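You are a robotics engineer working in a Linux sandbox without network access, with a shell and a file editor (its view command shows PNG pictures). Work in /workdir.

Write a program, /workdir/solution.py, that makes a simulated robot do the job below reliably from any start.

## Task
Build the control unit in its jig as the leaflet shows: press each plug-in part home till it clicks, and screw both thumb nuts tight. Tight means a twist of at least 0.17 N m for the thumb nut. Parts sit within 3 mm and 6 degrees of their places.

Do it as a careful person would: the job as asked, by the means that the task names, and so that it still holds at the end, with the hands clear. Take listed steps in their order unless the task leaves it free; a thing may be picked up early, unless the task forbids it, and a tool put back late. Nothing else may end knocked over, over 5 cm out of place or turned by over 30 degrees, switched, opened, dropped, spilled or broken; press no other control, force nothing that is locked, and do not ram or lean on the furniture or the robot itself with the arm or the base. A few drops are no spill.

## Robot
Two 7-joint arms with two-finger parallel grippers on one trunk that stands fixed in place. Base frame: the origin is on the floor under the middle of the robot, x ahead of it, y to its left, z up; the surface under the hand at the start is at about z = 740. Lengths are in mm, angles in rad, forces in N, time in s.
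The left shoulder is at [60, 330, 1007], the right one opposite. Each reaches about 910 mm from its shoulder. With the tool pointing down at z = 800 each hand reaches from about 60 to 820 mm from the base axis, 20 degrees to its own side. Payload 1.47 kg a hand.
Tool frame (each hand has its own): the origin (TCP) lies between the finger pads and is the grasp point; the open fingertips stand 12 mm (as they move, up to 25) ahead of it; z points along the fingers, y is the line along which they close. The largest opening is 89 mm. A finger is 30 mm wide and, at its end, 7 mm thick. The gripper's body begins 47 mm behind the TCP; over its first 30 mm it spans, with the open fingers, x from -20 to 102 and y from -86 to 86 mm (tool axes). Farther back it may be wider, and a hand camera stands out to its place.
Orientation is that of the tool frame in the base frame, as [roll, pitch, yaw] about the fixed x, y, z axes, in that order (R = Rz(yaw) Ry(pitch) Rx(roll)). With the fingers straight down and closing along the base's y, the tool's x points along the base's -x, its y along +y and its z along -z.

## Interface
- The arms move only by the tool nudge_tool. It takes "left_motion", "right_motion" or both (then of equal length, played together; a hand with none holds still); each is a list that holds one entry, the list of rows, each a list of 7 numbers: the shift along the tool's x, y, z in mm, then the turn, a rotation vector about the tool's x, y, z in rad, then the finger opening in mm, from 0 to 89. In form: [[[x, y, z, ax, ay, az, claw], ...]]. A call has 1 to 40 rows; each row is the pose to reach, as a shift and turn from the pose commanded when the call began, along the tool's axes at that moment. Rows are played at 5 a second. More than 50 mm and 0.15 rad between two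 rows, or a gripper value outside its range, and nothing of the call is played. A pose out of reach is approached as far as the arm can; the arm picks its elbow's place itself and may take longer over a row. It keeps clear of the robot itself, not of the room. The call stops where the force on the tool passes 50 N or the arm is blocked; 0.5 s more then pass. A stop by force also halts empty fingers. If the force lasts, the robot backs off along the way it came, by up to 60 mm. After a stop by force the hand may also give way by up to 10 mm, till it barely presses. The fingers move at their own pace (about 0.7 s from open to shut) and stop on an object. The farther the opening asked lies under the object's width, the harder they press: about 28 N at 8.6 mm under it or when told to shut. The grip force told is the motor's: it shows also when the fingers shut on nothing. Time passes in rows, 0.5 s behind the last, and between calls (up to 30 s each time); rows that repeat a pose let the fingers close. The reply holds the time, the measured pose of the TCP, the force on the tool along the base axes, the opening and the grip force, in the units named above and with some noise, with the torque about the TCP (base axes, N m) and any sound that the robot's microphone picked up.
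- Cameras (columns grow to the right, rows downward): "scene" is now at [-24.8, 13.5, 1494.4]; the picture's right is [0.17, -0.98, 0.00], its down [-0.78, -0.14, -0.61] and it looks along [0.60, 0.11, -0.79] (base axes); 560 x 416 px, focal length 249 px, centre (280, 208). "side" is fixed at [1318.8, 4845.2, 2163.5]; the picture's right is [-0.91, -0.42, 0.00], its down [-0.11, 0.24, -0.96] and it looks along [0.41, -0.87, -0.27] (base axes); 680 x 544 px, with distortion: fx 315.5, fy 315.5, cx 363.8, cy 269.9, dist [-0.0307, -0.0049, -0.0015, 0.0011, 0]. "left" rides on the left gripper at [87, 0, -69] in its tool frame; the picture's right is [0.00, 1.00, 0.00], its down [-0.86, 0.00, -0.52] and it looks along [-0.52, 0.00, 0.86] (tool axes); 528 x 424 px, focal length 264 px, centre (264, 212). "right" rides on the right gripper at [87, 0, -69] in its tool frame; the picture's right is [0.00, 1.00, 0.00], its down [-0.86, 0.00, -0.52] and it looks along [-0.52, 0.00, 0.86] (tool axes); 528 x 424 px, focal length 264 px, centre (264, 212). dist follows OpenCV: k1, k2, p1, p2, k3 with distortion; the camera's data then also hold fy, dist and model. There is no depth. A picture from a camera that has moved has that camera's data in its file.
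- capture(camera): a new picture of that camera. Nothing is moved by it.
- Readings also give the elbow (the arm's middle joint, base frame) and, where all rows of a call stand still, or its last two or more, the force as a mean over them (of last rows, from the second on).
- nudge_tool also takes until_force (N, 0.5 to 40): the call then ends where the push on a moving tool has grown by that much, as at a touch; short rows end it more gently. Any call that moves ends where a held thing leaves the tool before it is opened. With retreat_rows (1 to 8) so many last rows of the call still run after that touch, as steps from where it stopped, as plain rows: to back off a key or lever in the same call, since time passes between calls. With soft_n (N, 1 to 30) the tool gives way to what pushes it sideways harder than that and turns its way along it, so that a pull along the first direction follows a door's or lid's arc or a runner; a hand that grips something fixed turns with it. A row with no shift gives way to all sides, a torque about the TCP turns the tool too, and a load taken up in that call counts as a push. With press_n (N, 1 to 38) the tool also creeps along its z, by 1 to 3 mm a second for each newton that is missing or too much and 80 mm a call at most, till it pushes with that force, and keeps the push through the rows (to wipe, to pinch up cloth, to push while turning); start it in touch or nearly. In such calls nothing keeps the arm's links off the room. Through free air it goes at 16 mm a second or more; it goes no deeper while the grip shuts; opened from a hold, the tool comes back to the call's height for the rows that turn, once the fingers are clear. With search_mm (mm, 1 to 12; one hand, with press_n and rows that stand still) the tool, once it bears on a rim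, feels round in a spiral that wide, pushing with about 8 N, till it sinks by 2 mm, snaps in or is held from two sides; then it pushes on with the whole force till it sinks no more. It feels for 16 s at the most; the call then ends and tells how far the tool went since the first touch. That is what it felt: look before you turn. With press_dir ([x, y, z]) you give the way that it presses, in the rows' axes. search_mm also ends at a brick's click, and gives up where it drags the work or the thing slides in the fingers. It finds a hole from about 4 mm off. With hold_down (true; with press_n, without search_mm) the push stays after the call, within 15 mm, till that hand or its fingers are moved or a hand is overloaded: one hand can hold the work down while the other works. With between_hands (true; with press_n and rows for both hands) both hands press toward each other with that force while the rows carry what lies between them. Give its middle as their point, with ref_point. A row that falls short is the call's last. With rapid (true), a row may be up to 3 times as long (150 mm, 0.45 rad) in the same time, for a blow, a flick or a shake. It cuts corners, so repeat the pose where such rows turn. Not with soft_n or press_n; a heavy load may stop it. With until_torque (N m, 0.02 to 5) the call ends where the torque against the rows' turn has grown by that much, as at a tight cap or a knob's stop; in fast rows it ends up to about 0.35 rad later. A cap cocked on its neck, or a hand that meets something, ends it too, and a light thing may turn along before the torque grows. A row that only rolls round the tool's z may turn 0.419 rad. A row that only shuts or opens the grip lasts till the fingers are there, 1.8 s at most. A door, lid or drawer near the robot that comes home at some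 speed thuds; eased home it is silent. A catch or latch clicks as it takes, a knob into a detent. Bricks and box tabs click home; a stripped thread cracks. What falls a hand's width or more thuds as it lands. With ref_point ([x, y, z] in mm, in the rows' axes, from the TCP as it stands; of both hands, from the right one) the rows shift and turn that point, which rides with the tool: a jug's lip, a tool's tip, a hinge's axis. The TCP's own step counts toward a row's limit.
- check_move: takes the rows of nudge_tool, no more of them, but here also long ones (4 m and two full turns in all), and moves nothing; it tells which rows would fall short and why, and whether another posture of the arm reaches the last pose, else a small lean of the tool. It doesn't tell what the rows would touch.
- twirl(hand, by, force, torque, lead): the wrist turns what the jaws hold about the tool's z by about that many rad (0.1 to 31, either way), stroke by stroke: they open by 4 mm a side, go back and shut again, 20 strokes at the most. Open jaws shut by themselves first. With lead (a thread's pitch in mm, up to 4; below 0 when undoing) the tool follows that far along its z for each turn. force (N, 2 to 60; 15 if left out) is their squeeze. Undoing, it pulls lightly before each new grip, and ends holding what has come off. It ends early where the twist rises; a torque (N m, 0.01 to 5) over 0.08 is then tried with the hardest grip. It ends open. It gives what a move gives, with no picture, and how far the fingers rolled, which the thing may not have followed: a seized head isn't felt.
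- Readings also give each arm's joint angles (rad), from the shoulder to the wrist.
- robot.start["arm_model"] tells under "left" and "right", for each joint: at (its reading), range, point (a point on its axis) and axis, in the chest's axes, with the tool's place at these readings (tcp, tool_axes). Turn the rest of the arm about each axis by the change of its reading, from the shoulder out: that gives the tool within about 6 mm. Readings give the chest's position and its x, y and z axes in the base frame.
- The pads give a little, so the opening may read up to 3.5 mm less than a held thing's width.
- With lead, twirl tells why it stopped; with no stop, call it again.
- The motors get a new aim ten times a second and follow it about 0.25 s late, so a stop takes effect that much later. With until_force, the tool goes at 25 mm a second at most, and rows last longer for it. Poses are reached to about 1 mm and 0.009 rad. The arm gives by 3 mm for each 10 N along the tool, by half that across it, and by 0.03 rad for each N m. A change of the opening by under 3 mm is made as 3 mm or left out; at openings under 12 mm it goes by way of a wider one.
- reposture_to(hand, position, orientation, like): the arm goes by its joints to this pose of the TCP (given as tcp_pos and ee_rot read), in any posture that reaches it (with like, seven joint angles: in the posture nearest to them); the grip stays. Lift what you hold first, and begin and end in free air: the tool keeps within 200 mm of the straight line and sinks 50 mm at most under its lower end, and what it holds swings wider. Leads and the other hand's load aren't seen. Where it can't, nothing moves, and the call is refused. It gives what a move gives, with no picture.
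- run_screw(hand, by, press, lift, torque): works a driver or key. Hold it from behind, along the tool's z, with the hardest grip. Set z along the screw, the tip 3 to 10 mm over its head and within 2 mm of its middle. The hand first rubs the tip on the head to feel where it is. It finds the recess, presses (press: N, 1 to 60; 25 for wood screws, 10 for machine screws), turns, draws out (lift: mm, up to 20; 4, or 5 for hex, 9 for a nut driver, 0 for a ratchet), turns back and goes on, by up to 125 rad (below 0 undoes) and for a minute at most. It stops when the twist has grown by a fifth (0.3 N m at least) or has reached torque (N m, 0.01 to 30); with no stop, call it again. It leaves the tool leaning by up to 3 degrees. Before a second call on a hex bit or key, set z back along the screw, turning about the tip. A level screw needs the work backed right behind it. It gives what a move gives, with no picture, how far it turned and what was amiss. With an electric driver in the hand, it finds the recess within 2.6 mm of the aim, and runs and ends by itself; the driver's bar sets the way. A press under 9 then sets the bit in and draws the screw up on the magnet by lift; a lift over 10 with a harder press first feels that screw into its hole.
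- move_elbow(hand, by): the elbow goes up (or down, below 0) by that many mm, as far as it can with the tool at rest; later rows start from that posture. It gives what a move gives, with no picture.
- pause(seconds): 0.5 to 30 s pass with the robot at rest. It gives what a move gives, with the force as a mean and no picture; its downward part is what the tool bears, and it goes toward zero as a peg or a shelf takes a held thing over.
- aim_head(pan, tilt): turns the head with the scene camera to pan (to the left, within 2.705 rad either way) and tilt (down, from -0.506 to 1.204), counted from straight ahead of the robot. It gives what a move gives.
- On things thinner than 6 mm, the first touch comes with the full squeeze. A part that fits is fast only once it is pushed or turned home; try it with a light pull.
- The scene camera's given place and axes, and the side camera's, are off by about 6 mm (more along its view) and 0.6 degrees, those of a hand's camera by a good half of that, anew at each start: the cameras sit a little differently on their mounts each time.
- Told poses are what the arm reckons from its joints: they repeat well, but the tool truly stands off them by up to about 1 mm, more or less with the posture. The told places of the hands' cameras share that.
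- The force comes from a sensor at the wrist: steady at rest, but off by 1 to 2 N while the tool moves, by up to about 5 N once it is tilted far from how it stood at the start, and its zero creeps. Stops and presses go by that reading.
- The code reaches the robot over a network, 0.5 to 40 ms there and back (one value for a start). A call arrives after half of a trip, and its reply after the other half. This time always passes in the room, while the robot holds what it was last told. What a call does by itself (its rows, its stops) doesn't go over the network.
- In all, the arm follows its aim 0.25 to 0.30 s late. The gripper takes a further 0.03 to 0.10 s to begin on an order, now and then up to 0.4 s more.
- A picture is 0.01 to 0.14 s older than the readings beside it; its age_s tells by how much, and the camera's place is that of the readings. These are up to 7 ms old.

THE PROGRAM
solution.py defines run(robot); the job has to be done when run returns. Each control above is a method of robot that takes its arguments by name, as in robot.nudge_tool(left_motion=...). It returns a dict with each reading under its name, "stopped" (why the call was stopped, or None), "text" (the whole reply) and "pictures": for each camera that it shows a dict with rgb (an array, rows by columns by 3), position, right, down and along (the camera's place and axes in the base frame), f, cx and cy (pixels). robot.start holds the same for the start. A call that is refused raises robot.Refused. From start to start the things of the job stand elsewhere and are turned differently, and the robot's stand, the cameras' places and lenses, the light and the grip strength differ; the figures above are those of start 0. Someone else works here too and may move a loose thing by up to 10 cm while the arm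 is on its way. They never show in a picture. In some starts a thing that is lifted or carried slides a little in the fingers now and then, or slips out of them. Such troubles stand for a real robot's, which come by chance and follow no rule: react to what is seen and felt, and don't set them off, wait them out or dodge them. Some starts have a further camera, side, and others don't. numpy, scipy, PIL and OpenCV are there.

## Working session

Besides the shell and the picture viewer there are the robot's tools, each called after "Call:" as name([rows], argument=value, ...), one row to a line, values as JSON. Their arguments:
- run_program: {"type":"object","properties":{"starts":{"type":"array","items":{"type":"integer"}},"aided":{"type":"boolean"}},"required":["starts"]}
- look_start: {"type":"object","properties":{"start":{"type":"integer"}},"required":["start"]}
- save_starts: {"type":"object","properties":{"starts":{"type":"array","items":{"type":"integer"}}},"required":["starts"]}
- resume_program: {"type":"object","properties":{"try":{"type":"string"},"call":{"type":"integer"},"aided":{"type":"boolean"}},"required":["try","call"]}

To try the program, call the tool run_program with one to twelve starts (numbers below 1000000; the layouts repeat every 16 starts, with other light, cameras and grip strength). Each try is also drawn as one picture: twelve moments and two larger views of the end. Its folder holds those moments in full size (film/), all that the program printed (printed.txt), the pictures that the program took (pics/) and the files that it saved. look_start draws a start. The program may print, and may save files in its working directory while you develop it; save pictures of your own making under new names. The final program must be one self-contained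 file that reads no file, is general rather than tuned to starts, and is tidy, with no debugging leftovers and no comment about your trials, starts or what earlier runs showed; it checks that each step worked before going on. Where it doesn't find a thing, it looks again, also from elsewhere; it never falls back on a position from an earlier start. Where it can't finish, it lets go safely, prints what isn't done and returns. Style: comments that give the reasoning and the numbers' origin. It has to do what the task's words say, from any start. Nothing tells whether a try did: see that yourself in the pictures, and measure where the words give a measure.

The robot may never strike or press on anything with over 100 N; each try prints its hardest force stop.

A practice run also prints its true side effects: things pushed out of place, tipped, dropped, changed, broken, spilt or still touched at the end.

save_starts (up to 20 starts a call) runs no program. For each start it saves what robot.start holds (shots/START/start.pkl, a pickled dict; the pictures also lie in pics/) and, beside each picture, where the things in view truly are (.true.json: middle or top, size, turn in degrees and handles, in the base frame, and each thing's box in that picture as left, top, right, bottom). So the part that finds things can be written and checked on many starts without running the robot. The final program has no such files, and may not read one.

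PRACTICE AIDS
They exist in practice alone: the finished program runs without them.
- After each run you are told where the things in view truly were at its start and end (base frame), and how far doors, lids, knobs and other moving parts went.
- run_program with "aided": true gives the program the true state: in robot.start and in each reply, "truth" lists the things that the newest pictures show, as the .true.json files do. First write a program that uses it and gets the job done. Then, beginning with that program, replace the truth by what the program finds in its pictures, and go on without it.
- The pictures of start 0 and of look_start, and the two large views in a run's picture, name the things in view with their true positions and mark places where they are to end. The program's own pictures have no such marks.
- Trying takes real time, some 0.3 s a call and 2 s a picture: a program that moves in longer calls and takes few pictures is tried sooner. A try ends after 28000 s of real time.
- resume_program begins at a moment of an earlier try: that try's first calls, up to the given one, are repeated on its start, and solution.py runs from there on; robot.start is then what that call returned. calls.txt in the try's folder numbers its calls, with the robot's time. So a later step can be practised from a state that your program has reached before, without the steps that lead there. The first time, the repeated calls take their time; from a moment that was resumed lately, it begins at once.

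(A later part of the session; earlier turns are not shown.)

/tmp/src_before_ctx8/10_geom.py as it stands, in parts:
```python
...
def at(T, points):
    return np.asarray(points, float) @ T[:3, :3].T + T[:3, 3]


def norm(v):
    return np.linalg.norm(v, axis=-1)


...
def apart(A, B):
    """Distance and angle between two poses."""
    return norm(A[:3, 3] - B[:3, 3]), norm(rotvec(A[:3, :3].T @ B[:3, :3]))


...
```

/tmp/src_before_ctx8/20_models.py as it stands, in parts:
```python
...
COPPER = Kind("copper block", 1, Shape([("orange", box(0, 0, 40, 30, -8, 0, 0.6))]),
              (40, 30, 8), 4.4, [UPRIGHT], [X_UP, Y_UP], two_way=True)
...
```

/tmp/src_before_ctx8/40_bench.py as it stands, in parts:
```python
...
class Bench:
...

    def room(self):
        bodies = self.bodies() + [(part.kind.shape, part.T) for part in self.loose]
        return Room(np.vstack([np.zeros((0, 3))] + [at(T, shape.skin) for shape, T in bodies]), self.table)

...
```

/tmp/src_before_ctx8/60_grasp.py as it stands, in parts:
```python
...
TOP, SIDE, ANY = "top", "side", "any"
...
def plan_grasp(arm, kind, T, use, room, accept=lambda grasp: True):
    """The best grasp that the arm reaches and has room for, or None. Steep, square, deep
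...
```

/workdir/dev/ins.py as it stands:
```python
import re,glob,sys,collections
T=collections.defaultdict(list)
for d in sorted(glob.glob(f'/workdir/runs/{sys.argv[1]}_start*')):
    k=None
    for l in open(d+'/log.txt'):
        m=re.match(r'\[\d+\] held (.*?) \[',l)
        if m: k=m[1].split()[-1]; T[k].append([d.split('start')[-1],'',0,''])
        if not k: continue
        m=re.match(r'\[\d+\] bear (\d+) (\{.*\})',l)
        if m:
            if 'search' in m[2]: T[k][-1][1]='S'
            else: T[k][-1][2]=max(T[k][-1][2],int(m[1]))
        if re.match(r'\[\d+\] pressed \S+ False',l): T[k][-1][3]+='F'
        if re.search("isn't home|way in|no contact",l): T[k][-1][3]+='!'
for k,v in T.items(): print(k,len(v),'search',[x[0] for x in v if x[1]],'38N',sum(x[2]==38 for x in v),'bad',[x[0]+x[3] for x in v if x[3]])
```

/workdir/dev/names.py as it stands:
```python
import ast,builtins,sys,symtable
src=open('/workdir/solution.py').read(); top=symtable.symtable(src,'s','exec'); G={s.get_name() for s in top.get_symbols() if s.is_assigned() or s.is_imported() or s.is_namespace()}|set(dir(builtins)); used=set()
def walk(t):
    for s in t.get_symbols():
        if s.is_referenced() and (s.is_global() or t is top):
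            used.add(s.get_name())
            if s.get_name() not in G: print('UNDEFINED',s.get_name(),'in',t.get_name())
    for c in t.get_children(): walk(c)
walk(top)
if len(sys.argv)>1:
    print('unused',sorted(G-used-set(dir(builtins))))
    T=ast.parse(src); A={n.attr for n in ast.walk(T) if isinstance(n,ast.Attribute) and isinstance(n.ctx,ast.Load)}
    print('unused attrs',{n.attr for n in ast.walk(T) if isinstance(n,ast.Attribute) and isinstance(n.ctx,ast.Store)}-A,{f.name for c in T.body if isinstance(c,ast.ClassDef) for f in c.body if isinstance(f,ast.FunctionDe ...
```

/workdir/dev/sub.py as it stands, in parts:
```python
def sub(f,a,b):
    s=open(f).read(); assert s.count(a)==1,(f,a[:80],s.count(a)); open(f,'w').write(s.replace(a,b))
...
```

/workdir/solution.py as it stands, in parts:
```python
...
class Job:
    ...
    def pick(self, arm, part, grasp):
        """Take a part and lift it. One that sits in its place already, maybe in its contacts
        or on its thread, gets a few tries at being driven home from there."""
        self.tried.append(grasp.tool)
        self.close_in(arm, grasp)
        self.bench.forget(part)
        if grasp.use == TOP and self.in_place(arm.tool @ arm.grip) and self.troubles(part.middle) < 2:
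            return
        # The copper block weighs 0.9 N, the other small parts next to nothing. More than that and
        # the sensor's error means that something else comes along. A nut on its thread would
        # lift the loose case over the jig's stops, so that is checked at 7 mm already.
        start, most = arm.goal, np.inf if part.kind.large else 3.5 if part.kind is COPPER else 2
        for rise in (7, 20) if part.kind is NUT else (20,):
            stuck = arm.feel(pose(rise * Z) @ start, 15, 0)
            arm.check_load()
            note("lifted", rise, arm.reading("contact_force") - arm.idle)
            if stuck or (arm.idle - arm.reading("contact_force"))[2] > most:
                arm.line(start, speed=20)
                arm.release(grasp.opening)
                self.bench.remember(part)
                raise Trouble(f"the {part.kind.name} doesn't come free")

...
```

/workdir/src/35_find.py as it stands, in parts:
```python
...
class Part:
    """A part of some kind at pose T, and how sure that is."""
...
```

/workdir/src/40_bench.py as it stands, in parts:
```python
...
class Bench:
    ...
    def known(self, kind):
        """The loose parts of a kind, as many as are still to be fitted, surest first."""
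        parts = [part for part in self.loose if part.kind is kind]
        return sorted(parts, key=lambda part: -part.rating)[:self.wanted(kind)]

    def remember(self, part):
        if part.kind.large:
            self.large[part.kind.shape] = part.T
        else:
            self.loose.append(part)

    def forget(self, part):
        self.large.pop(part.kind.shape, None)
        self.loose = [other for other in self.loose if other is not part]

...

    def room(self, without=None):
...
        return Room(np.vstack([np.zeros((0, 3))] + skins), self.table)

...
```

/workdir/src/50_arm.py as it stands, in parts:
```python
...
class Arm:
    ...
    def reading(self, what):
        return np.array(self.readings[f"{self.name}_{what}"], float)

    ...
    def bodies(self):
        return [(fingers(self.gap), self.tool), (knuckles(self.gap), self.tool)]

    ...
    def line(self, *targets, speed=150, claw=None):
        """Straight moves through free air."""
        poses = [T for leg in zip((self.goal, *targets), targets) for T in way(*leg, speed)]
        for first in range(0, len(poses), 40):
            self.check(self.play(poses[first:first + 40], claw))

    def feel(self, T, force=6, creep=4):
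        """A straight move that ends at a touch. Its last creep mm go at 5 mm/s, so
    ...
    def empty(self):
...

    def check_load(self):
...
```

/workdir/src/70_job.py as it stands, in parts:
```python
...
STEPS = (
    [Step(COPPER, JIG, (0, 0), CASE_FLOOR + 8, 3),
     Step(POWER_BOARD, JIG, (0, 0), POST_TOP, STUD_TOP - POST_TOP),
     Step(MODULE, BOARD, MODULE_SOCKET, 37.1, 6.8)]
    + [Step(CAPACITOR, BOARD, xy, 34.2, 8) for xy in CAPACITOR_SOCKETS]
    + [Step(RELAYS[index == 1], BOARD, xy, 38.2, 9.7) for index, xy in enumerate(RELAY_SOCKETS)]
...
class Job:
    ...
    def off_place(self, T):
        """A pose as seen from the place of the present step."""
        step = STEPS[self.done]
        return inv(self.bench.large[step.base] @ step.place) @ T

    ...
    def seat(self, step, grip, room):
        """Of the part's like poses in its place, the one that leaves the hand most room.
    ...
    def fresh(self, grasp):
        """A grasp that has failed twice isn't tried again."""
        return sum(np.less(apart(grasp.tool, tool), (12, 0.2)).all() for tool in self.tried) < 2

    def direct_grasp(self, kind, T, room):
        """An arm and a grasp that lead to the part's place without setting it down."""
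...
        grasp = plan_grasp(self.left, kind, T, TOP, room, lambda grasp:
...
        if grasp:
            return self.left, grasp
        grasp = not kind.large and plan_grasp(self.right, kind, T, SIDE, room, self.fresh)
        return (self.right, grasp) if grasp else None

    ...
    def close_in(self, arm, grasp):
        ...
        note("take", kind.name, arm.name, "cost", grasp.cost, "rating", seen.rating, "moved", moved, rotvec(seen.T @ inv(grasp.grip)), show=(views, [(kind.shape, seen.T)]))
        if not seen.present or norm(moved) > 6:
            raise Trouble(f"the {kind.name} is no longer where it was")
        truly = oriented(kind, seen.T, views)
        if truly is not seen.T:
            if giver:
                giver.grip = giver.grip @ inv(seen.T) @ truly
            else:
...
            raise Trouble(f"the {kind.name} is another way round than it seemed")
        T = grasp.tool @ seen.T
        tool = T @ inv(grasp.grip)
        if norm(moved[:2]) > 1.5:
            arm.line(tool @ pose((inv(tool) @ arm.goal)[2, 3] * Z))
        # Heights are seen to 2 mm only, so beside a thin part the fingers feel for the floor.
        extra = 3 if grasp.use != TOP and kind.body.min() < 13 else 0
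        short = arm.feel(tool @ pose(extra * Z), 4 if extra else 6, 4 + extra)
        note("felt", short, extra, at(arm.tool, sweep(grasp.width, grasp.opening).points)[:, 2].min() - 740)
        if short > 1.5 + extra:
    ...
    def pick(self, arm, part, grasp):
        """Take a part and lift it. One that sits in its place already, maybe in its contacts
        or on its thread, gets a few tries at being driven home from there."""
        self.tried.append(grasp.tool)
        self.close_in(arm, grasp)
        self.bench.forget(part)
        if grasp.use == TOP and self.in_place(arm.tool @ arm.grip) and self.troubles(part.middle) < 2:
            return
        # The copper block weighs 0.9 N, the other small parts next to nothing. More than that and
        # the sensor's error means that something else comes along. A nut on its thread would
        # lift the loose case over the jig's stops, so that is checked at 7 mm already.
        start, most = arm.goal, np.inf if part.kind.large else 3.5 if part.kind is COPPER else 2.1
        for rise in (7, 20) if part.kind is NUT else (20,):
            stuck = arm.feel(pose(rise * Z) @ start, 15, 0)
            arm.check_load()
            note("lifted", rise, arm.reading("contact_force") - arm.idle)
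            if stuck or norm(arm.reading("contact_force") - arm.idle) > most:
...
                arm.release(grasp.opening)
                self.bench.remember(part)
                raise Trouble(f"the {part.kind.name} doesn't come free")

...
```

```bash
cd /workdir && python - <<'EOF'
import sys; sys.path.insert(0,'dev')
from sub import sub
f='src/70_job.py'
sub(f,'''            else:
                self.corrected = min(self.bench.known(kind), key=lambda part: apart(part.T, grasp.T)[0])
                self.corrected.T = grasp.tool @ truly
''','''            else:
                self.bench.forget(min(self.bench.known(kind), key=lambda part: apart(part.T, grasp.T)[0]))
                self.corrected = Part(kind, grasp.tool @ truly)
                self.bench.remember(self.corrected)
''')
sub(f,'''        grasp = plan_grasp(self.left, kind, T, TOP, room, lambda grasp:
                           self.fresh(grasp) and self.seat(STEPS[self.done], grasp.grip, room))
''','''        # A part that lies at its place already won't be in the way there once it is taken.
        later = self.bench.room(without=T) if norm(self.off_place(T)[:2, 3]) < 120 else room
        grasp = plan_grasp(self.left, kind, T, TOP, room, lambda grasp:
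                           self.fresh(grasp) and self.seat(STEPS[self.done], grasp.grip, later))
''')
sub(f,'''            if stuck or (arm.idle - arm.reading("contact_force"))[2] > most:
                arm.line(start, speed=20)
''','''            if stuck or norm(arm.reading("contact_force") - arm.idle) > most:
                arm.feel(start, 6, 0)
''')
sub(f,'''3.5 if part.kind is COPPER else 2
''','''3.5 if part.kind is COPPER else 2.1
''')
sub('src/40_bench.py','''    def room(self):
        skins = [at(T, shape.skin) for shape, T in self.bodies(loose=True)]
''','''    def room(self, without=None):
        skins = [at(T, shape.skin) for shape, T in self.bodies(loose=True) if T is not without]
''')
sub('src/50_arm.py','''        return self.gap < self.claw + 2
''','''        return self.gap < self.claw + 2 or self.reading("grasp_force") < 3
''')
EOF
python dev/ins.py 022 | cut -c1-200; python dev/slips.py 022 | cut -c1-160; dev/sq 022_start94 745 790 | fold -w 200; dev/sq 022_start94 880 960 | fold -w 200;  dev/sq 022_start99 975 1030 | fold -w 200; dev/sq 022_start99 755 790 | fold -w 200
```

```text
block 10 search [] 38N 0 bad []
board 10 search [] 38N 0 bad []
module 10 search [] 38N 0 bad []
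capacitor 20 search [] 38N 0 bad ['103F', '99F']
relay 32 search ['106', '106', '93', '99', '99'] 38N 0 bad []
fuse 34 search ['102', '102', '102', '102', '93', '94', '94', '95', '95', '98', '98'] 38N 0 bad ['94!']
link 17 search ['102', '106', '106', '93'] 38N 3 bad ['102F', '94F!', '98F']
spacer 17 search ['99', '99'] 38N 0 bad ['99!']
cover 8 search ['105'] 38N 0 bad []
nut 16 search ['102', '105', '93', '94', '98', '99'] 38N 0 bad []
tart102 613 red fuse l nudge l 18s [467 252 808] [468 251 807] ([468, 253, 774], 1, 1)
tart106 180 logic mod r nudge r 4s [ 514 -326  783] [ 599 -187  810] ([580, -178, 750], 90, 21)
tart106 474 black rel r nudge r 4s [ 654 -326  793] [ 607 -200  820] ([586, -202, 760], 90, 21)
tart106 556 black rel l nudge l 9s [ 599 -138  830] [636 -69 835] ([641, -96, 768], 133, 27)
tart106 690 red fuse r nudge r 9s [ 756 -231  784] [ 512 -314  820] ([536, -306, 742], 90, 25)
tart106 1075 cover l nudge l 6s [762 492 824] [701 377 910] ([656, 414, 769], 0, 58)
tart106 1091 cover l nudge l 3s [650 415 820] [650 415 894] ([652, 422, 769], 0, 7)
93 96 copper bl l nudge l 3s [503 367 787] [504 367 850] ([499, 369, 744], 0, 5)
93 247 logic mod l nudge l 10s [495 -91 825] [481  -2 830] ([482, -63, 759], 79, 61)
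93 393 capacitor l nudge l 10s [497 -92 827] [483  47 841] ([485, -19, 760], 63, 66)
93 802 black rel l nudge l 8s [498 -88 830] [509 -53 833] ([502, -105, 762], 61, 52)
93 1306 thumb nut l nudge l 4s [505 375 790] [514 339 866] ([514, 340, 747], 0, 1)
94 77 copper bl l nudge l 7s [ 514 -178  787] [462 276 819] ([468, 251, 761], 14, 26)
94 203 capacitor r nudge r 7s [562  47 796] [ 525 -108  820] ([521, -93, 766], 91, 15)
94 395 black rel r nudge r 2s [481  27 784] [482  27 804] ([477, 22, 760], 90, 6)
94 702 blue fuse r nudge r 8s [361 148 784] [376 -64 821] ([348, -38, 742], 90, 38)
94 737 blue fuse l nudge l 10s [500  14 832] [477 173 830] ([446, 120, 756], 180, 61)
94 863 bus link l nudge l 10s [499  15 833] [480 123 834] ([434, 87, 757], 180, 58)
99 189 capacitor r nudge r 5s [ 545 -262  788] [500 -86 820] ([493, -144, 755], 90, 58)
99 549 black rel l nudge l 10s [499 -38 831] [559 125 850] ([518, 97, 756], 61, 50)
99 1044 cover l nudge l 3s [614 592 820] [612 578 881] ([615, 594, 769], 0, 16)
751l c2.29 r0.34 f0.0@16.97 !no contact took it SET 778l c1.35 r0.76 f0.73@0.22 SET 
pressed -5.24 False !it isn't home 919l c3.14 r0.13 !bus link is no longer where it was 934r c2.15 r0.5 f0.0@30.09 SET 955l c2.91 r0.28 f0.0@0.46 SET 
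after spacer 0.63 [ 0.1 -1.2 0. ] 986l c2.55 r0.56 f0.0@25.2 !it doesn't find its way in SET !it can't be fitted as it is held 1014l c2.04 r1.28 f0.0@25.73 after spacer 0.72 [0. 1.2 0. ] 
pressed 0.06 True !reposture_to was refused: it found no way there; nothing 784l c1.35 r0.71 f1.27@0.51 SET 
```

```bash
cd /workdir
cat dev/final.sh; dev/final.sh; python dev/names.py x; cat src/00_head.py src/10_geom.py src/20_models.py
```

```text
#!/bin/bash
# final build: no note() lines
cd /workdir; cat src/*.py | grep -v '^\s*note(' > solution.py; python -c "import solution"; grep -n 'note(' solution.py; awk 'length>110{print FILENAME": "FNR": "length}' solution.py; wc -l solution.py
solution.py: 989: 112
solution.py: 1087: 111
solution.py: 1478: 111
solution.py: 1501: 112
solution.py: 1999: 111
2236 solution.py
unused ['BOARD_TOP', 'COVER_TOP', 'fuse', 'run', 'wrap']
unused attrs set() set()
"""Build the control unit in its jig."""
import copy
import functools
import itertools

import cv2
import numpy as np
from scipy.spatial import ConvexHull
from scipy.spatial.transform import Rotation


# ---------------------------------------------------------------------------
# Geometry. Poses are 4 x 4 matrices; lengths are in mm, angles in rad.
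# ---------------------------------------------------------------------------
X, Y, Z = np.eye(3)


def turn(rotvec):
    return cv2.Rodrigues(np.asarray(rotvec, float))[0]


def rotvec(R):
    return Rotation.from_matrix(R[:3, :3]).as_rotvec()


def pose(p=(0, 0, 0), R=np.eye(3)):
    T = np.eye(4)
    T[:3, :3], T[:3, 3] = R[:3, :3], p
    return T


def spin(vector):
    return pose(R=turn(vector))


def inv(T):
    return pose(-T[:3, :3].T @ T[:3, 3], T[:3, :3].T)


def at(T, points):
    return np.asarray(points, float) @ T[:3, :3].T + T[:3, 3]


def norm(v):
    return np.linalg.norm(v, axis=-1)


def unit(v):
    return v / np.maximum(norm(v), 1e-9)[..., None]


def heading(v):
    return np.arctan2(v[1], v[0])


def towards(yaw):
    return np.array([np.cos(yaw), np.sin(yaw), 0.0])


def wrap(angle):
    return (angle + np.pi) % (2 * np.pi) - np.pi


def align(a, b):
    """The smallest rotation that takes direction a to direction b."""
    axis = np.cross(a, b)
    return turn(unit(axis) * np.arctan2(norm(axis), a @ b))


def about(point, R):
    return pose(point - R @ point, R)


def apart(A, B):
    """Distance and angle between two poses."""
    return norm(A[:3, 3] - B[:3, 3]), norm(rotvec(A[:3, :3].T @ B[:3, :3]))


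def between(A, B, share):
    """The pose that lies this share of the straight way from A to B."""
    step = inv(A) @ B
    return A @ pose(step[:3, 3] * share, turn(rotvec(step) * share))


def frame(x, z):
    """The rotation with this z axis whose x axis lies nearest to x."""
    y = unit(np.cross(z, x))
    return np.c_[np.cross(y, unit(z)), y, unit(z)]


def down(yaw, pitch=0.0):
    """A tool that points down, its camera toward yaw, its fingers pitched that way."""
    return frame(towards(yaw), -Z) @ turn(pitch * Y)


def box(x, y, wide, deep, low, high, bevel=0.0):
    """Corners of an upright box with its middle over (x, y)."""
    half = np.array([wide, deep, high - low]) / 2
    insets = bevel * (1 - np.eye(3)) if bevel else np.zeros((1, 3))
    signs = np.array(list(itertools.product((-1, 1), repeat=3)))
    return (signs[:, None] * (half - insets)).reshape(-1, 3) + [x, y, (low + high) / 2]


def rod(x, y, diameter, low, high, bevel=0.0, sides=16):
    """Corners of a prism that stands for an upright cylinder."""
    angle = np.arange(sides) * 2 * np.pi / sides
    grow = 2 / (1 + np.cos(np.pi / sides))        # the same mean radius as the circle
    rings = {(bevel, low), (0.0, low + bevel), (0.0, high - bevel), (bevel, high)}
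    return np.vstack([np.c_[x + (diameter / 2 - inset) * grow * np.cos(angle),
                            y + (diameter / 2 - inset) * grow * np.sin(angle),
                            np.full(sides, z)] for inset, z in sorted(rings)])


class Shape:
    """A rigid body made of convex solids, each given as (colour, corners)."""

    def __init__(self, solids):
        self.colours = [colour for colour, _ in solids]
        self.corners = [corners for _, corners in solids]
        self.points = np.vstack(self.corners)
        self.low, self.high = self.points.min(0), self.points.max(0)
        self.middle = (self.low + self.high) / 2
        self.radius = norm(self.points - self.middle).max()
        self.centres = np.array([c.mean(0) for c in self.corners])
        self.radii = np.array([norm(c - c.mean(0)).max() for c in self.corners])
        self.planes, edges, owners = [], [], []
        for index, corners in enumerate(self.corners):
            hull = ConvexHull(corners)
            faces = hull.equations
            first = (abs(faces[:, None] - faces).max(2) < 1e-5).argmax(1)
            self.planes.append(faces[np.unique(first)])
            for i, k in zip(*np.nonzero(first[:, None] < first[hull.neighbors])):
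                a, b = corners[np.delete(hull.simplices[i], k)]
                edges.append((a, b, faces[i, :3], faces[hull.neighbors[i, k], :3]))
                owners.append(index)
        self.edges, self.owners = np.array(edges), np.array(owners)

    def skin(self):
        """Points all over the surface, too close for a finger to pass between."""
        points = []
        for corners in self.corners:
            spacing = np.clip(np.ptp(corners, axis=0).max() / 50, 2.5, 8)
            for triangle in corners[ConvexHull(corners).simplices]:
                count = int(norm(triangle - np.roll(triangle, 1, 0)).max() / spacing) + 1
                i, k = np.tril_indices(count + 1)
                points.append(np.c_[count - i, i - k, k] / count @ triangle)
                cells = np.round(points[-1] / spacing * 1.5)
                points[-1] = points[-1][np.unique(cells, axis=0, return_index=True)[1]]
        return np.unique(np.vstack(points + [self.points]).round(2), axis=0)

    def cast(self, origin, rays):
        """First hit of each ray, in ray lengths, and the solid hit (-1: none)."""
        depth, solid = np.full(len(rays), np.inf), np.full(len(rays), -1)
        to = self.centres - origin
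        near = (to ** 2).sum(1) - (unit(rays) @ to.T) ** 2 <= self.radii ** 2 + 1e-6
        for index in np.flatnonzero(near.any(0)):
            chosen, planes = np.flatnonzero(near[:, index]), self.planes[index]
            slope = planes[:, :3] @ rays[chosen].T + 1e-12
            cut = -(planes[:, :3] @ origin + planes[:, 3])[:, None] / slope
            enter = np.where(slope < 0, cut, 0).max(0)
            leave = np.where(slope > 0, cut, np.inf).min(0)
            hit = (enter < leave) & (enter < depth[chosen])
            depth[chosen[hit]], solid[chosen[hit]] = enter[hit], index
        return depth, solid

    def distance(self, points, limit):
        """How near the points come to the body (below 0: inside), up to limit."""
        points = points[((points > self.low - limit) & (points < self.high + limit)).all(1)]
        if not len(points):
            return limit
        spread = ((points ** 2).sum(1)[:, None] - 2 * points @ self.centres.T
                  + (self.centres ** 2).sum(1))
        near = spread < (self.radii + limit) ** 2
        for index in np.flatnonzero(near.any(0)):
            planes = self.planes[index]
            heights = planes[:, :3] @ points[near[:, index]].T + planes[:, 3:]
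            limit = min(limit, heights.max(0).min())
        return limit


# ---------------------------------------------------------------------------
# The gripper, in its tool frame.
# ---------------------------------------------------------------------------
CAMERA = pose([87, 0, -69], Rotation.from_euler("xyz", [-0.5435, 0, np.pi / 2]).as_matrix())


def tip(gap):
    """How far the fingertips stand ahead of the TCP; they swing on 55 mm links."""
    return np.sqrt(55 ** 2 - (gap / 2 - 9) ** 2) - 29.8


def finger_plate(y0, y1, width, back, front, corner):
    rim = [(side * (width / 2 - corner * (1 - np.cos(a))), front - corner * (1 - np.sin(a)))
           for side in (-1, 1) for a in (0, np.pi / 4, np.pi / 2)]
    rim += [(-width / 2, back), (width / 2, back)]
    return np.array([(x, y, z) for x, z in rim for y in (y0, y1)])


@functools.lru_cache(64)
def fingers(gap):
    """Pad, plate and rib of both fingers, as measured in close pictures. They
    touch things 1.6 mm sooner than they seem to."""
    end, y = tip(gap) - 1.6, gap / 2 - 0.1
    layers = ((0, 1.9, 29.3, 1.0, 3), (1.9, 6.9, 31.4, 0, 3), (6.9, 13.9, 15, 8.1, 4.6))
    return Shape([("black", finger_plate(side * (y + inner), side * (y + outer), width,
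                                         end - 44, end - short, corner))
                  for side in (-1, 1) for inner, outer, width, short, corner in layers])


@functools.lru_cache(64)
def knuckles(gap):
    """Blocks around all that lies between the fingers and the gripper's body."""
    return Shape([(None, box(0, 0, 36, 172, -80, -42))]
                 + [(None, np.vstack([box(0, side * (gap / 2 + 15), 33, 30, -47, tip(gap) - 37),
                                      box(0, side * 47, 36, 78, -80, -37)])) for side in (-1, 1)])


@functools.lru_cache(256)
def hand_hull(gap, with_fingers=True):
    """The room that the hand takes."""
    end = tip(gap)
    layers = [(33, 20, 38)] + [(31.4, 7, 0), (15, 14, 9)] * with_fingers
    solids = [box(0, side * (gap + thick) / 2, width, thick, -47, end - short)
              for side in (-1, 1) for width, thick, short in layers]
    solids += [np.vstack([box(0, 0, 16, gap + 40, -47, end - 36),
                          box(0, 0, 36, 125 + gap / 2, -80, -45)]),
               np.vstack([box(0, 0, 40, 110, -50, -47), box(0, 0, 80, 130, -150, -85)]),
               box(61, 0, 82, 46, -100, -47),     # the camera and its bracket
               rod(0, 0, 100, -300, -150, sides=8)]
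    return Shape([(None, corners) for corners in solids])


# ---------------------------------------------------------------------------
# The things of the job. All sizes were measured in calibrated pictures from
# several sides. The unit's frame has x to the right as seen from its labelled
# front, y to its back and z up.
# ---------------------------------------------------------------------------
SIDES = (-1, 1)
STUDS = [(-84, 5), (84, 5)]
RELAY_SOCKETS = [(-69, 48), (-23, 48), (23, 48), (69, 48)]
FUSE_SOCKETS = [(-79, -43), (-52, -43), (-25, -43), (2, -43)]
LINK_SOCKETS = [(40, -43), (76, -43)]
CAPACITOR_SOCKETS = [(-56, 2), (-28, 2)]
MODULE_SOCKET = (46, 2)
TRANSFORMER = (2, 2)
CASE_FLOOR, POST_TOP, CASE_RIM, STUD_TOP = 12, 20, 26, 75

JIG = Shape(
    [("grey", box(0, 0, 252, 195.5, 0, 8)), ("grey", box(0, 0, 206, 150, 8, CASE_FLOOR)),
     ("label", box(0, -91, 68.5, 11.2, 7.5, 8.1))]
    + [("grey", box(s * 103.3, 0, 3, 154, 8, CASE_RIM)) for s in SIDES]
    + [("grey", box(0, s * 75.5, 209.6, 3, 8, CASE_RIM)) for s in SIDES]
    + [("post", rod(s * x, y, 14, CASE_FLOOR, POST_TOP)) for s in SIDES
       for x, y in ((88, 50), (88, -50), (30, 50), (30, -50), STUDS[1])]
    + [("steel", rod(x, y, 4.8, POST_TOP, STUD_TOP, 1, 8)) for x, y in STUDS]
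    + [("black", box(s * 50, -82.5, 33.5, 11, 11.5, 25.3, 1)) for s in SIDES]
    + [("stop", box(s * 109.3, t * 70.5, 6.6, 30, 8, 16)) for s in SIDES for t in SIDES]
    + [("stop", box(s * 97.6, t * 82.2, 30, 6.6, 8, 16)) for s in SIDES for t in SIDES]
    + [("nest", box(s * 21.8, t * 12.8, 2, 10, CASE_FLOOR, 15)) for s in SIDES for t in SIDES]
    + [("nest", box(s * 17.8, t * 16.8, 10, 2, CASE_FLOOR, 15)) for s in SIDES for t in SIDES])

TRAY = Shape(
    [("grey", box(0, 0, 260, 240, 0, 6)), ("label", box(0, -111.5, 68.5, 11.2, 5.5, 6.1))]
    + [("holder", box(x, 29, 30, 30, 6, 17.3)) for x in (-90, -30, 30, 90)]
    + [("holder", box(x, -30.5, 15.5, 33.3, 6, 16.3)) for x in (-100, -50)]
    + [("holder", box(x, -85, 7.4, 22.2, 6, 13.7)) for x in (-105, -65, -25, 15)]
    + [("holder", box(80, -85, 43.7, 9, 6, 13.7))]
    + [("holder", rod(x, 89, 4, 6, 20, sides=8)) for x in (-105, -65)])

# An A3 sheet that leans back; its frame lies in the middle of its lower edge.
SHEET = pose([0, 0, 4], turn(X * np.radians(60.5)))
LEAFLET = Shape([("grey", at(SHEET, box(0, 149.5, 420, 299, -2, 0)))])

BOARD = Shape(
    [("board", box(0, 0, 196, 138, 0, 2.2)),
     ("dark", box(*TRANSFORMER, 22.5, 22, 2.2, 21.5)),
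     ("yellow", box(*TRANSFORMER, 24.2, 12.1, 3, 24.4)),
     ("dark", box(*MODULE_SOCKET, 44, 10, 2.2, 10))]
    + [("white", box(x, y, 30, 30, 2.2, 13)) for x, y in RELAY_SOCKETS]
    + [("white", rod(x, y, 24, 2.2, 10)) for x, y in CAPACITOR_SOCKETS]
    + [("dark", box(x, y, 7.5, 23, 2.2, 10)) for x, y in FUSE_SOCKETS]
    + [("dark", box(x, y, 16, 34, 2.2, 12)) for x, y in LINK_SOCKETS]
    + [("gold", rod(x, y, 9, 1.5, 2.25)) for x, y in STUDS])

COVER = Shape(
    [("black", box(0, 0, 209.6, 153.4, 0, 41.2)), ("black", box(0, 5, 80, 15, 41.2, 57.5)),
     ("white", box(0, -44, 90.3, 30.2, 40.5, 41.3)), ("yellow", box(0, -68, 180, 6.6, 40.5, 41.3))]
    + [("hole", rod(x, y, 6.7, 40.5, 41.25)) for x, y in STUDS])

# How a small part can rest. Its frame lies in the middle of its top, z up.
UPRIGHT, X_UP, Y_UP, OVERTURNED = (turn(axis * np.pi / 2) for axis in (0 * X, -Y, X, 2 * X))
AXES = (X, Y, Z, -X, -Y, -Z)
SQUARE = [frame(x, z) for x in AXES for z in AXES if x @ z == 0]     # all 24 turns of a cube


class Kind:
    """A sort of part. body is the box (x, y, height) that fingers may take it by,
    top the middle of that box's top, and bite how far down they take it to fit it.
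    rests holds its usual ways to lie, rare the others."""

    def __init__(self, name, count, shape, body, bite, rests=(), rare=(), round_=False,
                 two_way=False, top=(0, 0, 0)):
        self.name, self.count, self.shape, self.bite = name, count, shape, bite
        self.body, self.top = np.array(body, float), np.array(top, float)
        self.rests, self.rare, self.round, self.two_way = list(rests), list(rare), round_, two_way
        self.colour, self.height = shape.colours[0], top[2] - shape.low[2]
        self.large = shape.radius > 100

    def width(self, grip):
        """How wide it is between the fingers, at this pose in the tool frame."""
        if self.large:
            return abs(grip[1, :3]).round() @ self.body
        return np.ptp(self.shape.points @ grip[1, :3]).round(1)


def fuse(colour):
    solids = [(colour, box(0, 0, 4.9, 18.9, -2, 0, 0.4)),
              (colour, box(0, 0, 4.5, 18.6, -12.4, -1, 0.4))]
    solids += [("tin", box(0, s * 4.65, 0.8, 5.2, -19, -12.4, 0.3)) for s in SIDES]
    return Kind(colour + " fuse", 1, Shape(solids), (4.8, 18.8, 12.4), 6.2,
                [X_UP], [UPRIGHT, Y_UP, OVERTURNED])


def relay(colour, count):
    solids = [(colour, box(0, 0, 27.8, 27.8, -25, 0, 1.6))]
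    solids += [("yellow", box(s * 8.1, 0, 1.3, 18.4, -34.7, -25, 0.3)) for s in SIDES]
    return Kind(colour + " relay", count, Shape(solids), (28, 28, 25), 10,
                [X_UP, Y_UP], [UPRIGHT, OVERTURNED])


FUSES = [fuse(colour) for colour in ("yellow", "red", "green", "blue")]
FUSE_BODY = Shape([(None, box(0, 0, 6, 20, -13.2, 0))])
FUSE_LEGS = Shape([("tin", corners) for corners in FUSES[0].shape.corners[2:]])
RELAYS = BLACK_RELAY, ORANGE_RELAY = relay("black", 3), relay("orange", 1)
RELAY_BODY = Shape([("black", BLACK_RELAY.shape.corners[0])])
COPPER = Kind("copper block", 1, Shape([("orange", box(0, 0, 40, 30, -8, 0, 0.6))]),
              (40, 30, 8), 4.4, [UPRIGHT], [X_UP, Y_UP], two_way=True)
MODULE = Kind("logic module", 1,
              Shape([("purple", box(0, 0, 39.6, 9, -27, 0, 1.5)),
                     ("yellow", box(0, 0, 34, 1.6, -33.8, -27, 0.5)),
                     ("label", box(0, 0, 29.3, 9.1, -19.3, -4.7))]),
              (40, 9, 27), 13, [Y_UP], [UPRIGHT, X_UP, OVERTURNED])
CAPACITOR = Kind("capacitor", 2,
                 Shape([("blue", rod(0, 0, 17.6, -32, 0, 1)), ("tin", rod(0, 0, 14, -1, 0.1))]),
                 (18, 18, 32), 15, [X_UP, UPRIGHT], [OVERTURNED], round_=True)
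LINK = Kind("bus link", 2,
            Shape([("orange", box(0, 0, 8.4, 30.5, -12.1, -2.2, 0.5)),
                   ("white", box(0, 0, 12.1, 21, -13, 0, 1.5))]
                  + [("orange", box(0, s * 13.1, 6.5, 1.2, -21.9, -12.1, 0.3)) for s in SIDES]),
            (12, 30.5, 12.5), 6.2, [X_UP], [UPRIGHT, OVERTURNED, Y_UP])
SPACER = Kind("spacer", 2,
              Shape([("white", rod(0, 0, 14, -42, 0)), ("hole", rod(0, 0, 5.6, -42.05, 0.05))]),
              (14, 14, 42), 18, [UPRIGHT, X_UP], round_=True, two_way=True)
NUT = Kind("thumb nut", 2,
           Shape([("yellow", rod(0, 0, 24.9, -9.8, 0)), ("yellow", rod(0, 0, 14.5, -14, -9.8)),
                  ("hole", rod(0, 0, 4.8, -14.05, 0.05))]),
           (24.9, 24.9, 9.8), 9.5, [UPRIGHT], [X_UP, OVERTURNED], round_=True)
PLUGS = [MODULE, CAPACITOR, *RELAYS, *FUSES, LINK]
KINDS = [MODULE, BLACK_RELAY, ORANGE_RELAY, COPPER, CAPACITOR, NUT, LINK, *FUSES, SPACER]

# The board is taken by its transformer, the cover by its handle.
POWER_BOARD = Kind("power board", 1, BOARD, (24, 24, 22), 18, top=(*TRANSFORMER, 24.4))
UNIT_COVER = Kind("cover", 1, COVER, (80, 15, 16), 13.5, top=(0, 5, 57.5))
```

```bash
cd /workdir && grep -n "wrap(" src/*.py dev/*.py | head -5 | cut -c1-120; awk 'length>110' solution.py; sed -n 135,225p src/30_vision.py; sed -n 1,225p src/35_find.py
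```

```text
src/10_geom.py:50:def wrap(angle):
        return [*self.large.items(), *self.fitted, *((part.kind.shape, part.T) for part in self.loose if loose)]
                                 key=lambda best: sum(norm(view.T[:3, 3] - point) - 600 for view in best[:2])):
            if self.clear(path, 12) and all(self.chain.refine(*pair) is not None for pair in zip(path, steps)):
        if (far or not self.clear(way(self.goal, T, 75)[:-1], 6)) and not (self.load and self.carry(T, joints)):
        height = next((height for height in (80, 95, 110) if giver.clear([pose(height * Z) @ offer], 15)), 125)
    facing = [(side * (eye - a)).sum(1) > 0 for side in (left, right)]
    contour = facing[0] != facing[1]
    wanted = contour | (creases & facing[0] & ((left * right).sum(1) < 0.5))
    length = np.minimum(norm(view.pixels(at(T, b)) - view.pixels(at(T, a))), 600) * wanted
    ends = np.cumsum(length)
    marks = np.arange(spacing / 2, ends[-1], spacing)
    edge = np.searchsorted(ends, marks)
    along = (b - a)[edge]
    local = b[edge] - along * ((ends[edge] - marks) / length[edge])[:, None]
    ray = local - eye
    out = unit(np.cross(along, ray))
    out *= np.sign((out * (left + right)[edge]).sum(1))[:, None]
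    out *= norm(ray)[:, None] / view.f            # about one pixel
    count = len(local)
    depth, solid = shape.cast(eye, np.vstack([ray + 0.05 * out, ray + 1.2 * out]))
    colours = np.array(shape.colours + ["air"])
    owner = shape.owners[edge]
    keep = depth[:count] > 0.997
    keep &= ~contour[edge] | (colours[solid[count:]] != colours[owner]) | creases
    points, out = at(T, local[keep]), out[keep] @ T[:3, :3].T
    seen = view.sees(np.vstack([points - 1.5 * out, points + 1.5 * out])).reshape(2, -1).all(0)
    normals = unit(out[seen] @ view.T[:3, :2])
    return points[seen], normals, np.where(contour[edge], owner, -1)[keep][seen]


def find_edges(view, pixels, normals, colours, reach):
    """Search along the normals for the likeliest step of colour. Returns its
    offset in pixels and a weight from 0 (nothing there) to 1."""
    steps = np.arange(-reach - 1.5, reach + 1.6, 0.5)
    line = pixels[:, None] + steps[:, None] * normals[:, None]
    side = (normals[:, ::-1] * [1, -1])[:, None]
    profile = sum(sample(view.rgb, line + k * side) for k in (-1, 0, 1)) / 3
    slope = norm(profile[:, 2:] - profile[:, :-2])
    before, peak, after = slope[:, :-2], slope[:, 1:-1], slope[:, 2:]
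    steps = steps[2:-2]
    strength = peak / (peak + 0.07)               # 0.07 a pixel: a faint but true edge
    score = np.log(peak + 0.02) - 0.8 * (steps / reach) ** 2
    for colour in set(colours) & set(COLOURS):
        # The body's own colour should end at the step.
        own = colours == colour
        score[own] += 0.25 * np.cumsum(sample(view.odds(colour), line[own]), 1)[:, 2:-2]
    crest = (peak >= before) & (peak > after)
    best = (np.arange(len(pixels)), np.where(crest, score, -99).argmax(1))
    bend = np.maximum(2 * peak - before - after, 1e-6)[best]
    offset = steps[best[1]] + np.clip(0.25 * (after - before)[best] / bend, -0.25, 0.25)
    return offset, strength[best] ** 2 * crest[best]


def edge_rows(shape, T, view, pivot, reach, spacing, creases):
    """For each contour point: how it moves in the picture as the body shifts and
    turns about pivot, how far off the edge lies, and how clear that edge is."""
    points, normals, owners = outline(shape, T, view, spacing, creases)
    if not len(points):
        return np.zeros((0, 6)), np.zeros(0), np.zeros(0)
    pixels = view.pixels(points)
    colours = np.array(shape.colours + ["crease"])[owners]
    offsets, weights = find_edges(view, pixels, normals, colours, reach)
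    shift = np.stack([((view.pixels(points + 0.01 * axis) - pixels) * normals).sum(1) * 100
                      for axis in (X, Y, Z)], 1)
    return np.c_[shift, np.cross(points - pivot, shift)], offsets, weights


def robust_step(rows, reach, slack, moved):
    """Least squares that sheds stray edges. Also returns the support: the share
    of the contour that then lies on a clear edge."""
    slopes, offsets, weights = (np.concatenate(column) for column in zip(*rows))
    stiffness, step = np.diag(1 / np.square(slack)), np.zeros(len(slack))
    if len(offsets) < 8:
        return step, 0.0
    for scale in np.geomspace(reach, max(0.2 * reach, 0.45), 4):
        trust = weights / (1 + ((offsets - slopes @ step) / scale) ** 2) ** 2
        normal = slopes.T @ (slopes * trust[:, None]) + stiffness
        step = np.linalg.solve(normal, slopes.T @ (trust * offsets) - stiffness @ moved)
    return step, np.mean(weights * np.exp(-((offsets - slopes @ step) / 0.8) ** 2))


class Fit:
    """The pose that lays a body's contours on the edges in the views.

    slack holds how far the pose may be off along and about the axes of the
    views' frame; reaches is the search range (pixels) of each round."""

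    def __init__(self, shape, T, views, slack, reaches=(4, 3, 2, 1.5), spacing=2.5,
                 creases=False):
        self.T, moved = T, np.zeros(6)
        for reach in reaches:
            pivot = at(self.T, shape.middle)
            rows = [edge_rows(shape, self.T, view, pivot, reach, spacing, creases) for view in views]
            step, self.support = robust_step(rows, reach, slack, moved)
            moved += step
            self.T = pose(step[:3]) @ about(pivot, turn(step[3:])) @ self.T

class Plan:
    """A grid over the bench, on which the views are laid together."""

    def __init__(self, low, high, cell):
        axes = [np.arange(a, b, cell) for a, b in zip(low[:2], high[:2])]
        self.cell, self.xy = cell, np.stack(np.meshgrid(*axes, indexing="ij"), -1)

    def points(self, z):
        return np.dstack([self.xy, np.broadcast_to(z, self.xy.shape[:2])])

    def holds(self, point):
        return bool(((point[:2] >= self.xy[0, 0]) & (point[:2] <= self.xy[-1, -1])).all())

    def cells(self, points):
        return np.round((points[..., :2] - self.xy[0, 0]) / self.cell).astype(np.int32)

    def relief(self, bodies, table):
        """For each cell, the height of the top of these bodies, or else the table's."""
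        tops = np.full(self.xy.shape[:2], table)
        for corners in sorted((at(T, corners) for shape, T in bodies for corners in shape.corners),
                              key=lambda corners: corners[:, 2].max()):
            cv2.fillConvexPoly(tops, cv2.convexHull(self.cells(corners)[:, ::-1].copy()), corners[:, 2].max())
        return tops

    def blend(self, views, z, measure, hidden=()):
        """The mean over the views of measure(view, points) at height z, 0 where unseen.
        Steep views count most. hidden lists the corners of solids to leave out."""
        points, total, weight = self.points(z), 0.0, 1e-2
        for view in views:
            free = np.zeros(view.size[::-1], np.float32)
            free[2:-2, 2:-2] = 1
            own = [at(T, corners) for shape, T in view.blockers for corners in shape.corners]
            for corners in own + list(hidden):
                pixels = np.clip(view.pixels(corners), -20000, 20000).astype(np.int32)
                cv2.fillConvexPoly(free, cv2.convexHull(pixels), 0)
            pixels, steep = view.pixels(points), unit(view.T[:3, 3] - points)[..., 2]
            share = sample(cv2.erode(free, np.ones((7, 7))), pixels) * steep ** 6
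            total = total + share * measure(view, points)
            weight = weight + share
        return (total / weight).astype(np.float32)

    def colour(self, views, z, colour, least=-1, hidden=()):
        return self.blend(views, z, lambda view, points: np.maximum(
            sample(view.odds(colour), view.pixels(points)), least), hidden)

    def blur(self, values, width):
        return cv2.GaussianBlur(values, (0, 0), width / self.cell)

    def peaks(self, values, least, spacing):
        """Places of the local maxima, highest first."""
        values, found = np.where(values < cv2.dilate(values, np.ones((3, 3))), least, values), []
        while values.max() > least and len(found) < 30:
            found.append(self.xy[np.unravel_index(values.argmax(), values.shape)])
            values[norm(self.xy - found[-1]) < spacing] = least
        return found


def best_views(views, point, count, border=25):
    seeing = [view for view in views if view.sees(np.array([point]), border)[0]]
    return sorted(seeing, key=lambda view: norm(view.T[:3, 3] - point))[:count]


FLAT_SLACK = (5, 5, 1, 0.001, 0.001, 0.05)


def match_large(shape, views, plan, floor, yaws):
    """Match the top view of a large thing, with mat around it, against the plan.
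    Returns the best few poses, level on this floor."""
    half = int(shape.radius / plan.cell) + 5
    grid = Plan([-half * plan.cell] * 2, [(half + 0.5) * plan.cell] * 2, plan.cell).points(0)
    colours = sorted(set(shape.colours) & set(COLOURS))
    height = 41 if shape is COVER else 8          # of most of what shows from above
    maps = {colour: np.pad(plan.colour(views, floor + height, colour), half)
            for colour in colours + ["mat"]}
    matches = []
    for yaw in yaws:
        solid = shape.cast(1e5 * Z, grid.reshape(-1, 3) @ turn(yaw * Z) - 1e5 * Z)[1]
        labels = np.array(shape.colours + ["air"])[solid].reshape(grid.shape[:2])
        body = (labels != "air").astype(np.uint8)
        labels[cv2.dilate(body, np.ones((9, 9))) > body] = "mat"
        score = sum(cv2.matchTemplate(maps[c], (labels == c).astype(np.float32), cv2.TM_CCORR)
                    / np.sqrt((labels == c).sum() + 1) for c in maps)
        matches += [(score[tuple(plan.cells(xy))], pose([*xy, floor], turn(yaw * Z)))
                    for xy in plan.peaks(score, score.max() * 0.7, 100)[:2]]
    return distinct(matches, 4, 40, 0.5)


def fit_large(shape, poses, views, slack=FLAT_SLACK, reaches=(9, 6, 4, 2, 1.5)):
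    """The best of the fits from these poses; None if no view shows any of them."""
    tries = [(T, best_views(views, at(T, shape.middle), 5)) for T in poses]
    fits = [Fit(shape, T, chosen, slack, reaches, 6, True) for T, chosen in tries if chosen]
    return max(fits, key=lambda fit: fit.support, default=None)


def find_large(shape, views, plan, table):
    """The jig and the tray stand on the table and face the robot. The board and the cover
    lie any way, and after a fall also aslant on other things."""
    yaws = np.radians(range(-120, -59, 6) if shape in (JIG, TRAY) else range(0, 360, 6))
    flat = fit_large(shape, match_large(shape, views, plan, table, yaws), views)
    if not flat or shape in (JIG, TRAY):
        return flat
    poses = [flat.T]
    if flat.support < 0.35:                       # true fits have 0.4 and more
        poses += [T for rise in (15, 40, 65) for T in match_large(shape, views, plan, table + rise, yaws)[:2]]
        poses += [T @ spin(0.22 * axis) for T in poses for axis in (X, Y, -X, -Y)]
    leaning = fit_large(shape, poses, views, (9, 9, 9, 0.1, 0.1, 0.1), (20, 14, 9, 9, 6, 4, 2, 1.5))
    return leaning if leaning and leaning.support > flat.support + 0.08 else flat


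def find_leaflet(views, plan, table):
    """The leaflet is paper up to its lower and side edges, with mat seen beyond them."""
    def border(inset):
        foot = [(x, inset, 0) for x in np.linspace(-200, 200, 14)]
        return at(SHEET, foot + [(s * (210 - inset), y, 0) for s in SIDES for y in range(10, 130, 20)])

    matches = []
    for yaw in np.radians(np.arange(-126, -53, 3)):
        R, score = turn(yaw * Z), 0.0
        for view, (inset, colour) in itertools.product(views, ((5, "grey"), (-8, "mat"))):
            pixels = view.pixels(plan.points(table)[:, :, None] + border(inset) @ R.T)
            inside = ((pixels > 0) & (pixels < view.size)).all(-1)
            score = score + (sample(view.odds(colour), pixels) * inside).sum(-1)
        matches += [(score.max(), pose([*xy, table], R)) for xy in plan.peaks(score, 0, 1000)]
    fits = [Fit(LEAFLET, T, views, FLAT_SLACK, (9, 6, 4, 2, 1.5), 6)
            for T in distinct(matches, 3, 10, 0.04)]
    return max(fits, key=lambda fit: fit.support, default=None)


def distinct(matches, count, distance, angle):
    """The poses of the best (score, pose) matches that differ from each other."""
    kept = []
    for _, T in sorted(matches, key=lambda match: -match[0]):
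        if all(np.greater(apart(T, other), (distance, angle)).any() for other in kept):
            kept.append(T)
        if len(kept) == count:
            break
    return kept


def paint(shape, T, view, pixels):
    """The colour that the body shows at each of a grid of pixels."""
    solid = shape.cast(at(inv(T), view.T[:3, 3]), view.rays(pixels.reshape(-1, 2)) @ T[:3, :3])[1]
    return np.array(shape.colours + ["air"])[solid].reshape(pixels.shape[:2])


class Patch:
    """A square of one view around a small part, about 28 cells to the part."""

    def __init__(self, shape, middle, view, span=0.0):
        self.shape, self.view, self.half = shape, view, 17
        self.centre = view.pixels(middle)
        across = unit(np.cross(middle - view.T[:3, 3], view.T[:3, :2].T))
        self.step = norm(view.pixels(middle + shape.radius * across) - self.centre).max() / 14
        self.extra = int(np.ceil(1.5 * span * 14 / shape.radius))
        wide = self._grid(self.half + self.extra)
        along = unit(view.rays(wide.reshape(-1, 2))) * norm(middle - view.T[:3, 3])
        self.seen = view.sees(view.T[:3, 3] + along).reshape(wide.shape[:2])
        self.odds = {colour: sample(view.odds(colour), wide) * self.seen
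                     for colour in set(shape.colours) & set(COLOURS)}
        if "white" in self.odds:                  # on the pale tray, white proves nothing
            border = np.r_[self.odds["white"][[0, -1]].ravel(), self.odds["white"][:, [0, -1]].ravel()]
            self.odds["white"] = np.minimum(self.odds["white"], 1 - np.mean(border > 0)).astype(np.float32)
        self.edges = sample(view.edges, wide) * self.seen

    def _grid(self, half):
        steps = np.arange(-half, half + 1) * self.step
        return self.centre + np.stack(np.meshgrid(steps, steps), -1)

    def match(self, T, edge_weight=1.0):
        """For each shift, the cells that have the part's colours less those
        that haven't, and the part's area. Its main colour should also stop
        at its outline and at its labels and bare metal."""
        labels = paint(self.shape, T, self.view, self._grid(self.half))
        known, body = np.isin(labels, list(self.odds)), (labels != "air").astype(np.uint8)
        rim = (cv2.dilate(body, np.ones((5, 5))) > 0) & ~known
        masks = [(odds, labels == colour) for colour, odds in self.odds.items()]
        masks.append((-np.maximum(self.odds[self.shape.colours[0]], 0), rim))
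        main = (labels == self.shape.colours[0]).astype(np.uint8)
        masks.append((self.edges, cv2.morphologyEx(main, cv2.MORPH_GRADIENT, np.ones((3, 3)))
                      * edge_weight / 2))
        return sum(cv2.matchTemplate(odds, mask.astype(np.float32), cv2.TM_CCORR)
                   for odds, mask in masks), known.sum()

    def shifts(self, points):
        return (self.view.pixels(points) - self.centre) / self.step + self.extra


LOOSE_SLACK, NO_SLACK = (3, 3, 2, 0.15, 0.15, 0.2), (1e-5,) * 6


class Part:
    """A part of some kind at pose T, and how sure that is."""

    def __init__(self, kind, T, rating=1.0):
        self.kind, self.T, self.rating, self.middle = kind, T, rating, at(T, kind.shape.middle)

    def overlaps(self, other):
        """Whether the two claim the same place, as seen from above."""
        level = pose(Z * (self.middle[2] - other.middle[2]))
        step = inv(self.T) @ level @ other.T
        ours, theirs = self.kind.shape, other.kind.shape
        return norm(self.middle - other.middle) < 45 and any(
            ((points > shape.low) & (points < shape.high)).all(1).mean() > 0.15
            for shape, points in ((ours, at(step, theirs.skin)), (theirs, at(inv(step), ours.skin))))


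class Sighting(Part):
    """A fit of a part, rated by its edges and, if it is small, by its colours."""

    def __init__(self, kind, T, views, slack=LOOSE_SLACK, reaches=(4, 3, 2, 1.5), creases=False):
        fit = Fit(kind.shape, T, views, slack, reaches, 5 if kind.large else 2, creases or kind.large)
        super().__init__(kind, fit.T, 2 * fit.support)
        self.support = fit.support
        if not kind.large:
            matches = [Patch(kind.shape, self.middle, view).match(self.T, 0) for view in views]
            colour = sum(score[0, 0] for score, _ in matches) / max(sum(a for _, a in matches), 1)
            self.rating = fit.support + 0.5 * colour
        if kind is SPACER:
            ends = at(self.T, [0 * Z, -kind.height * Z])
            self.rating += 0.6 * np.mean([view.bores(ends).max() for view in views])

    @property
    def present(self):
        """Glare can wash the colour out, so a clear outline where it is expected will do."""
```

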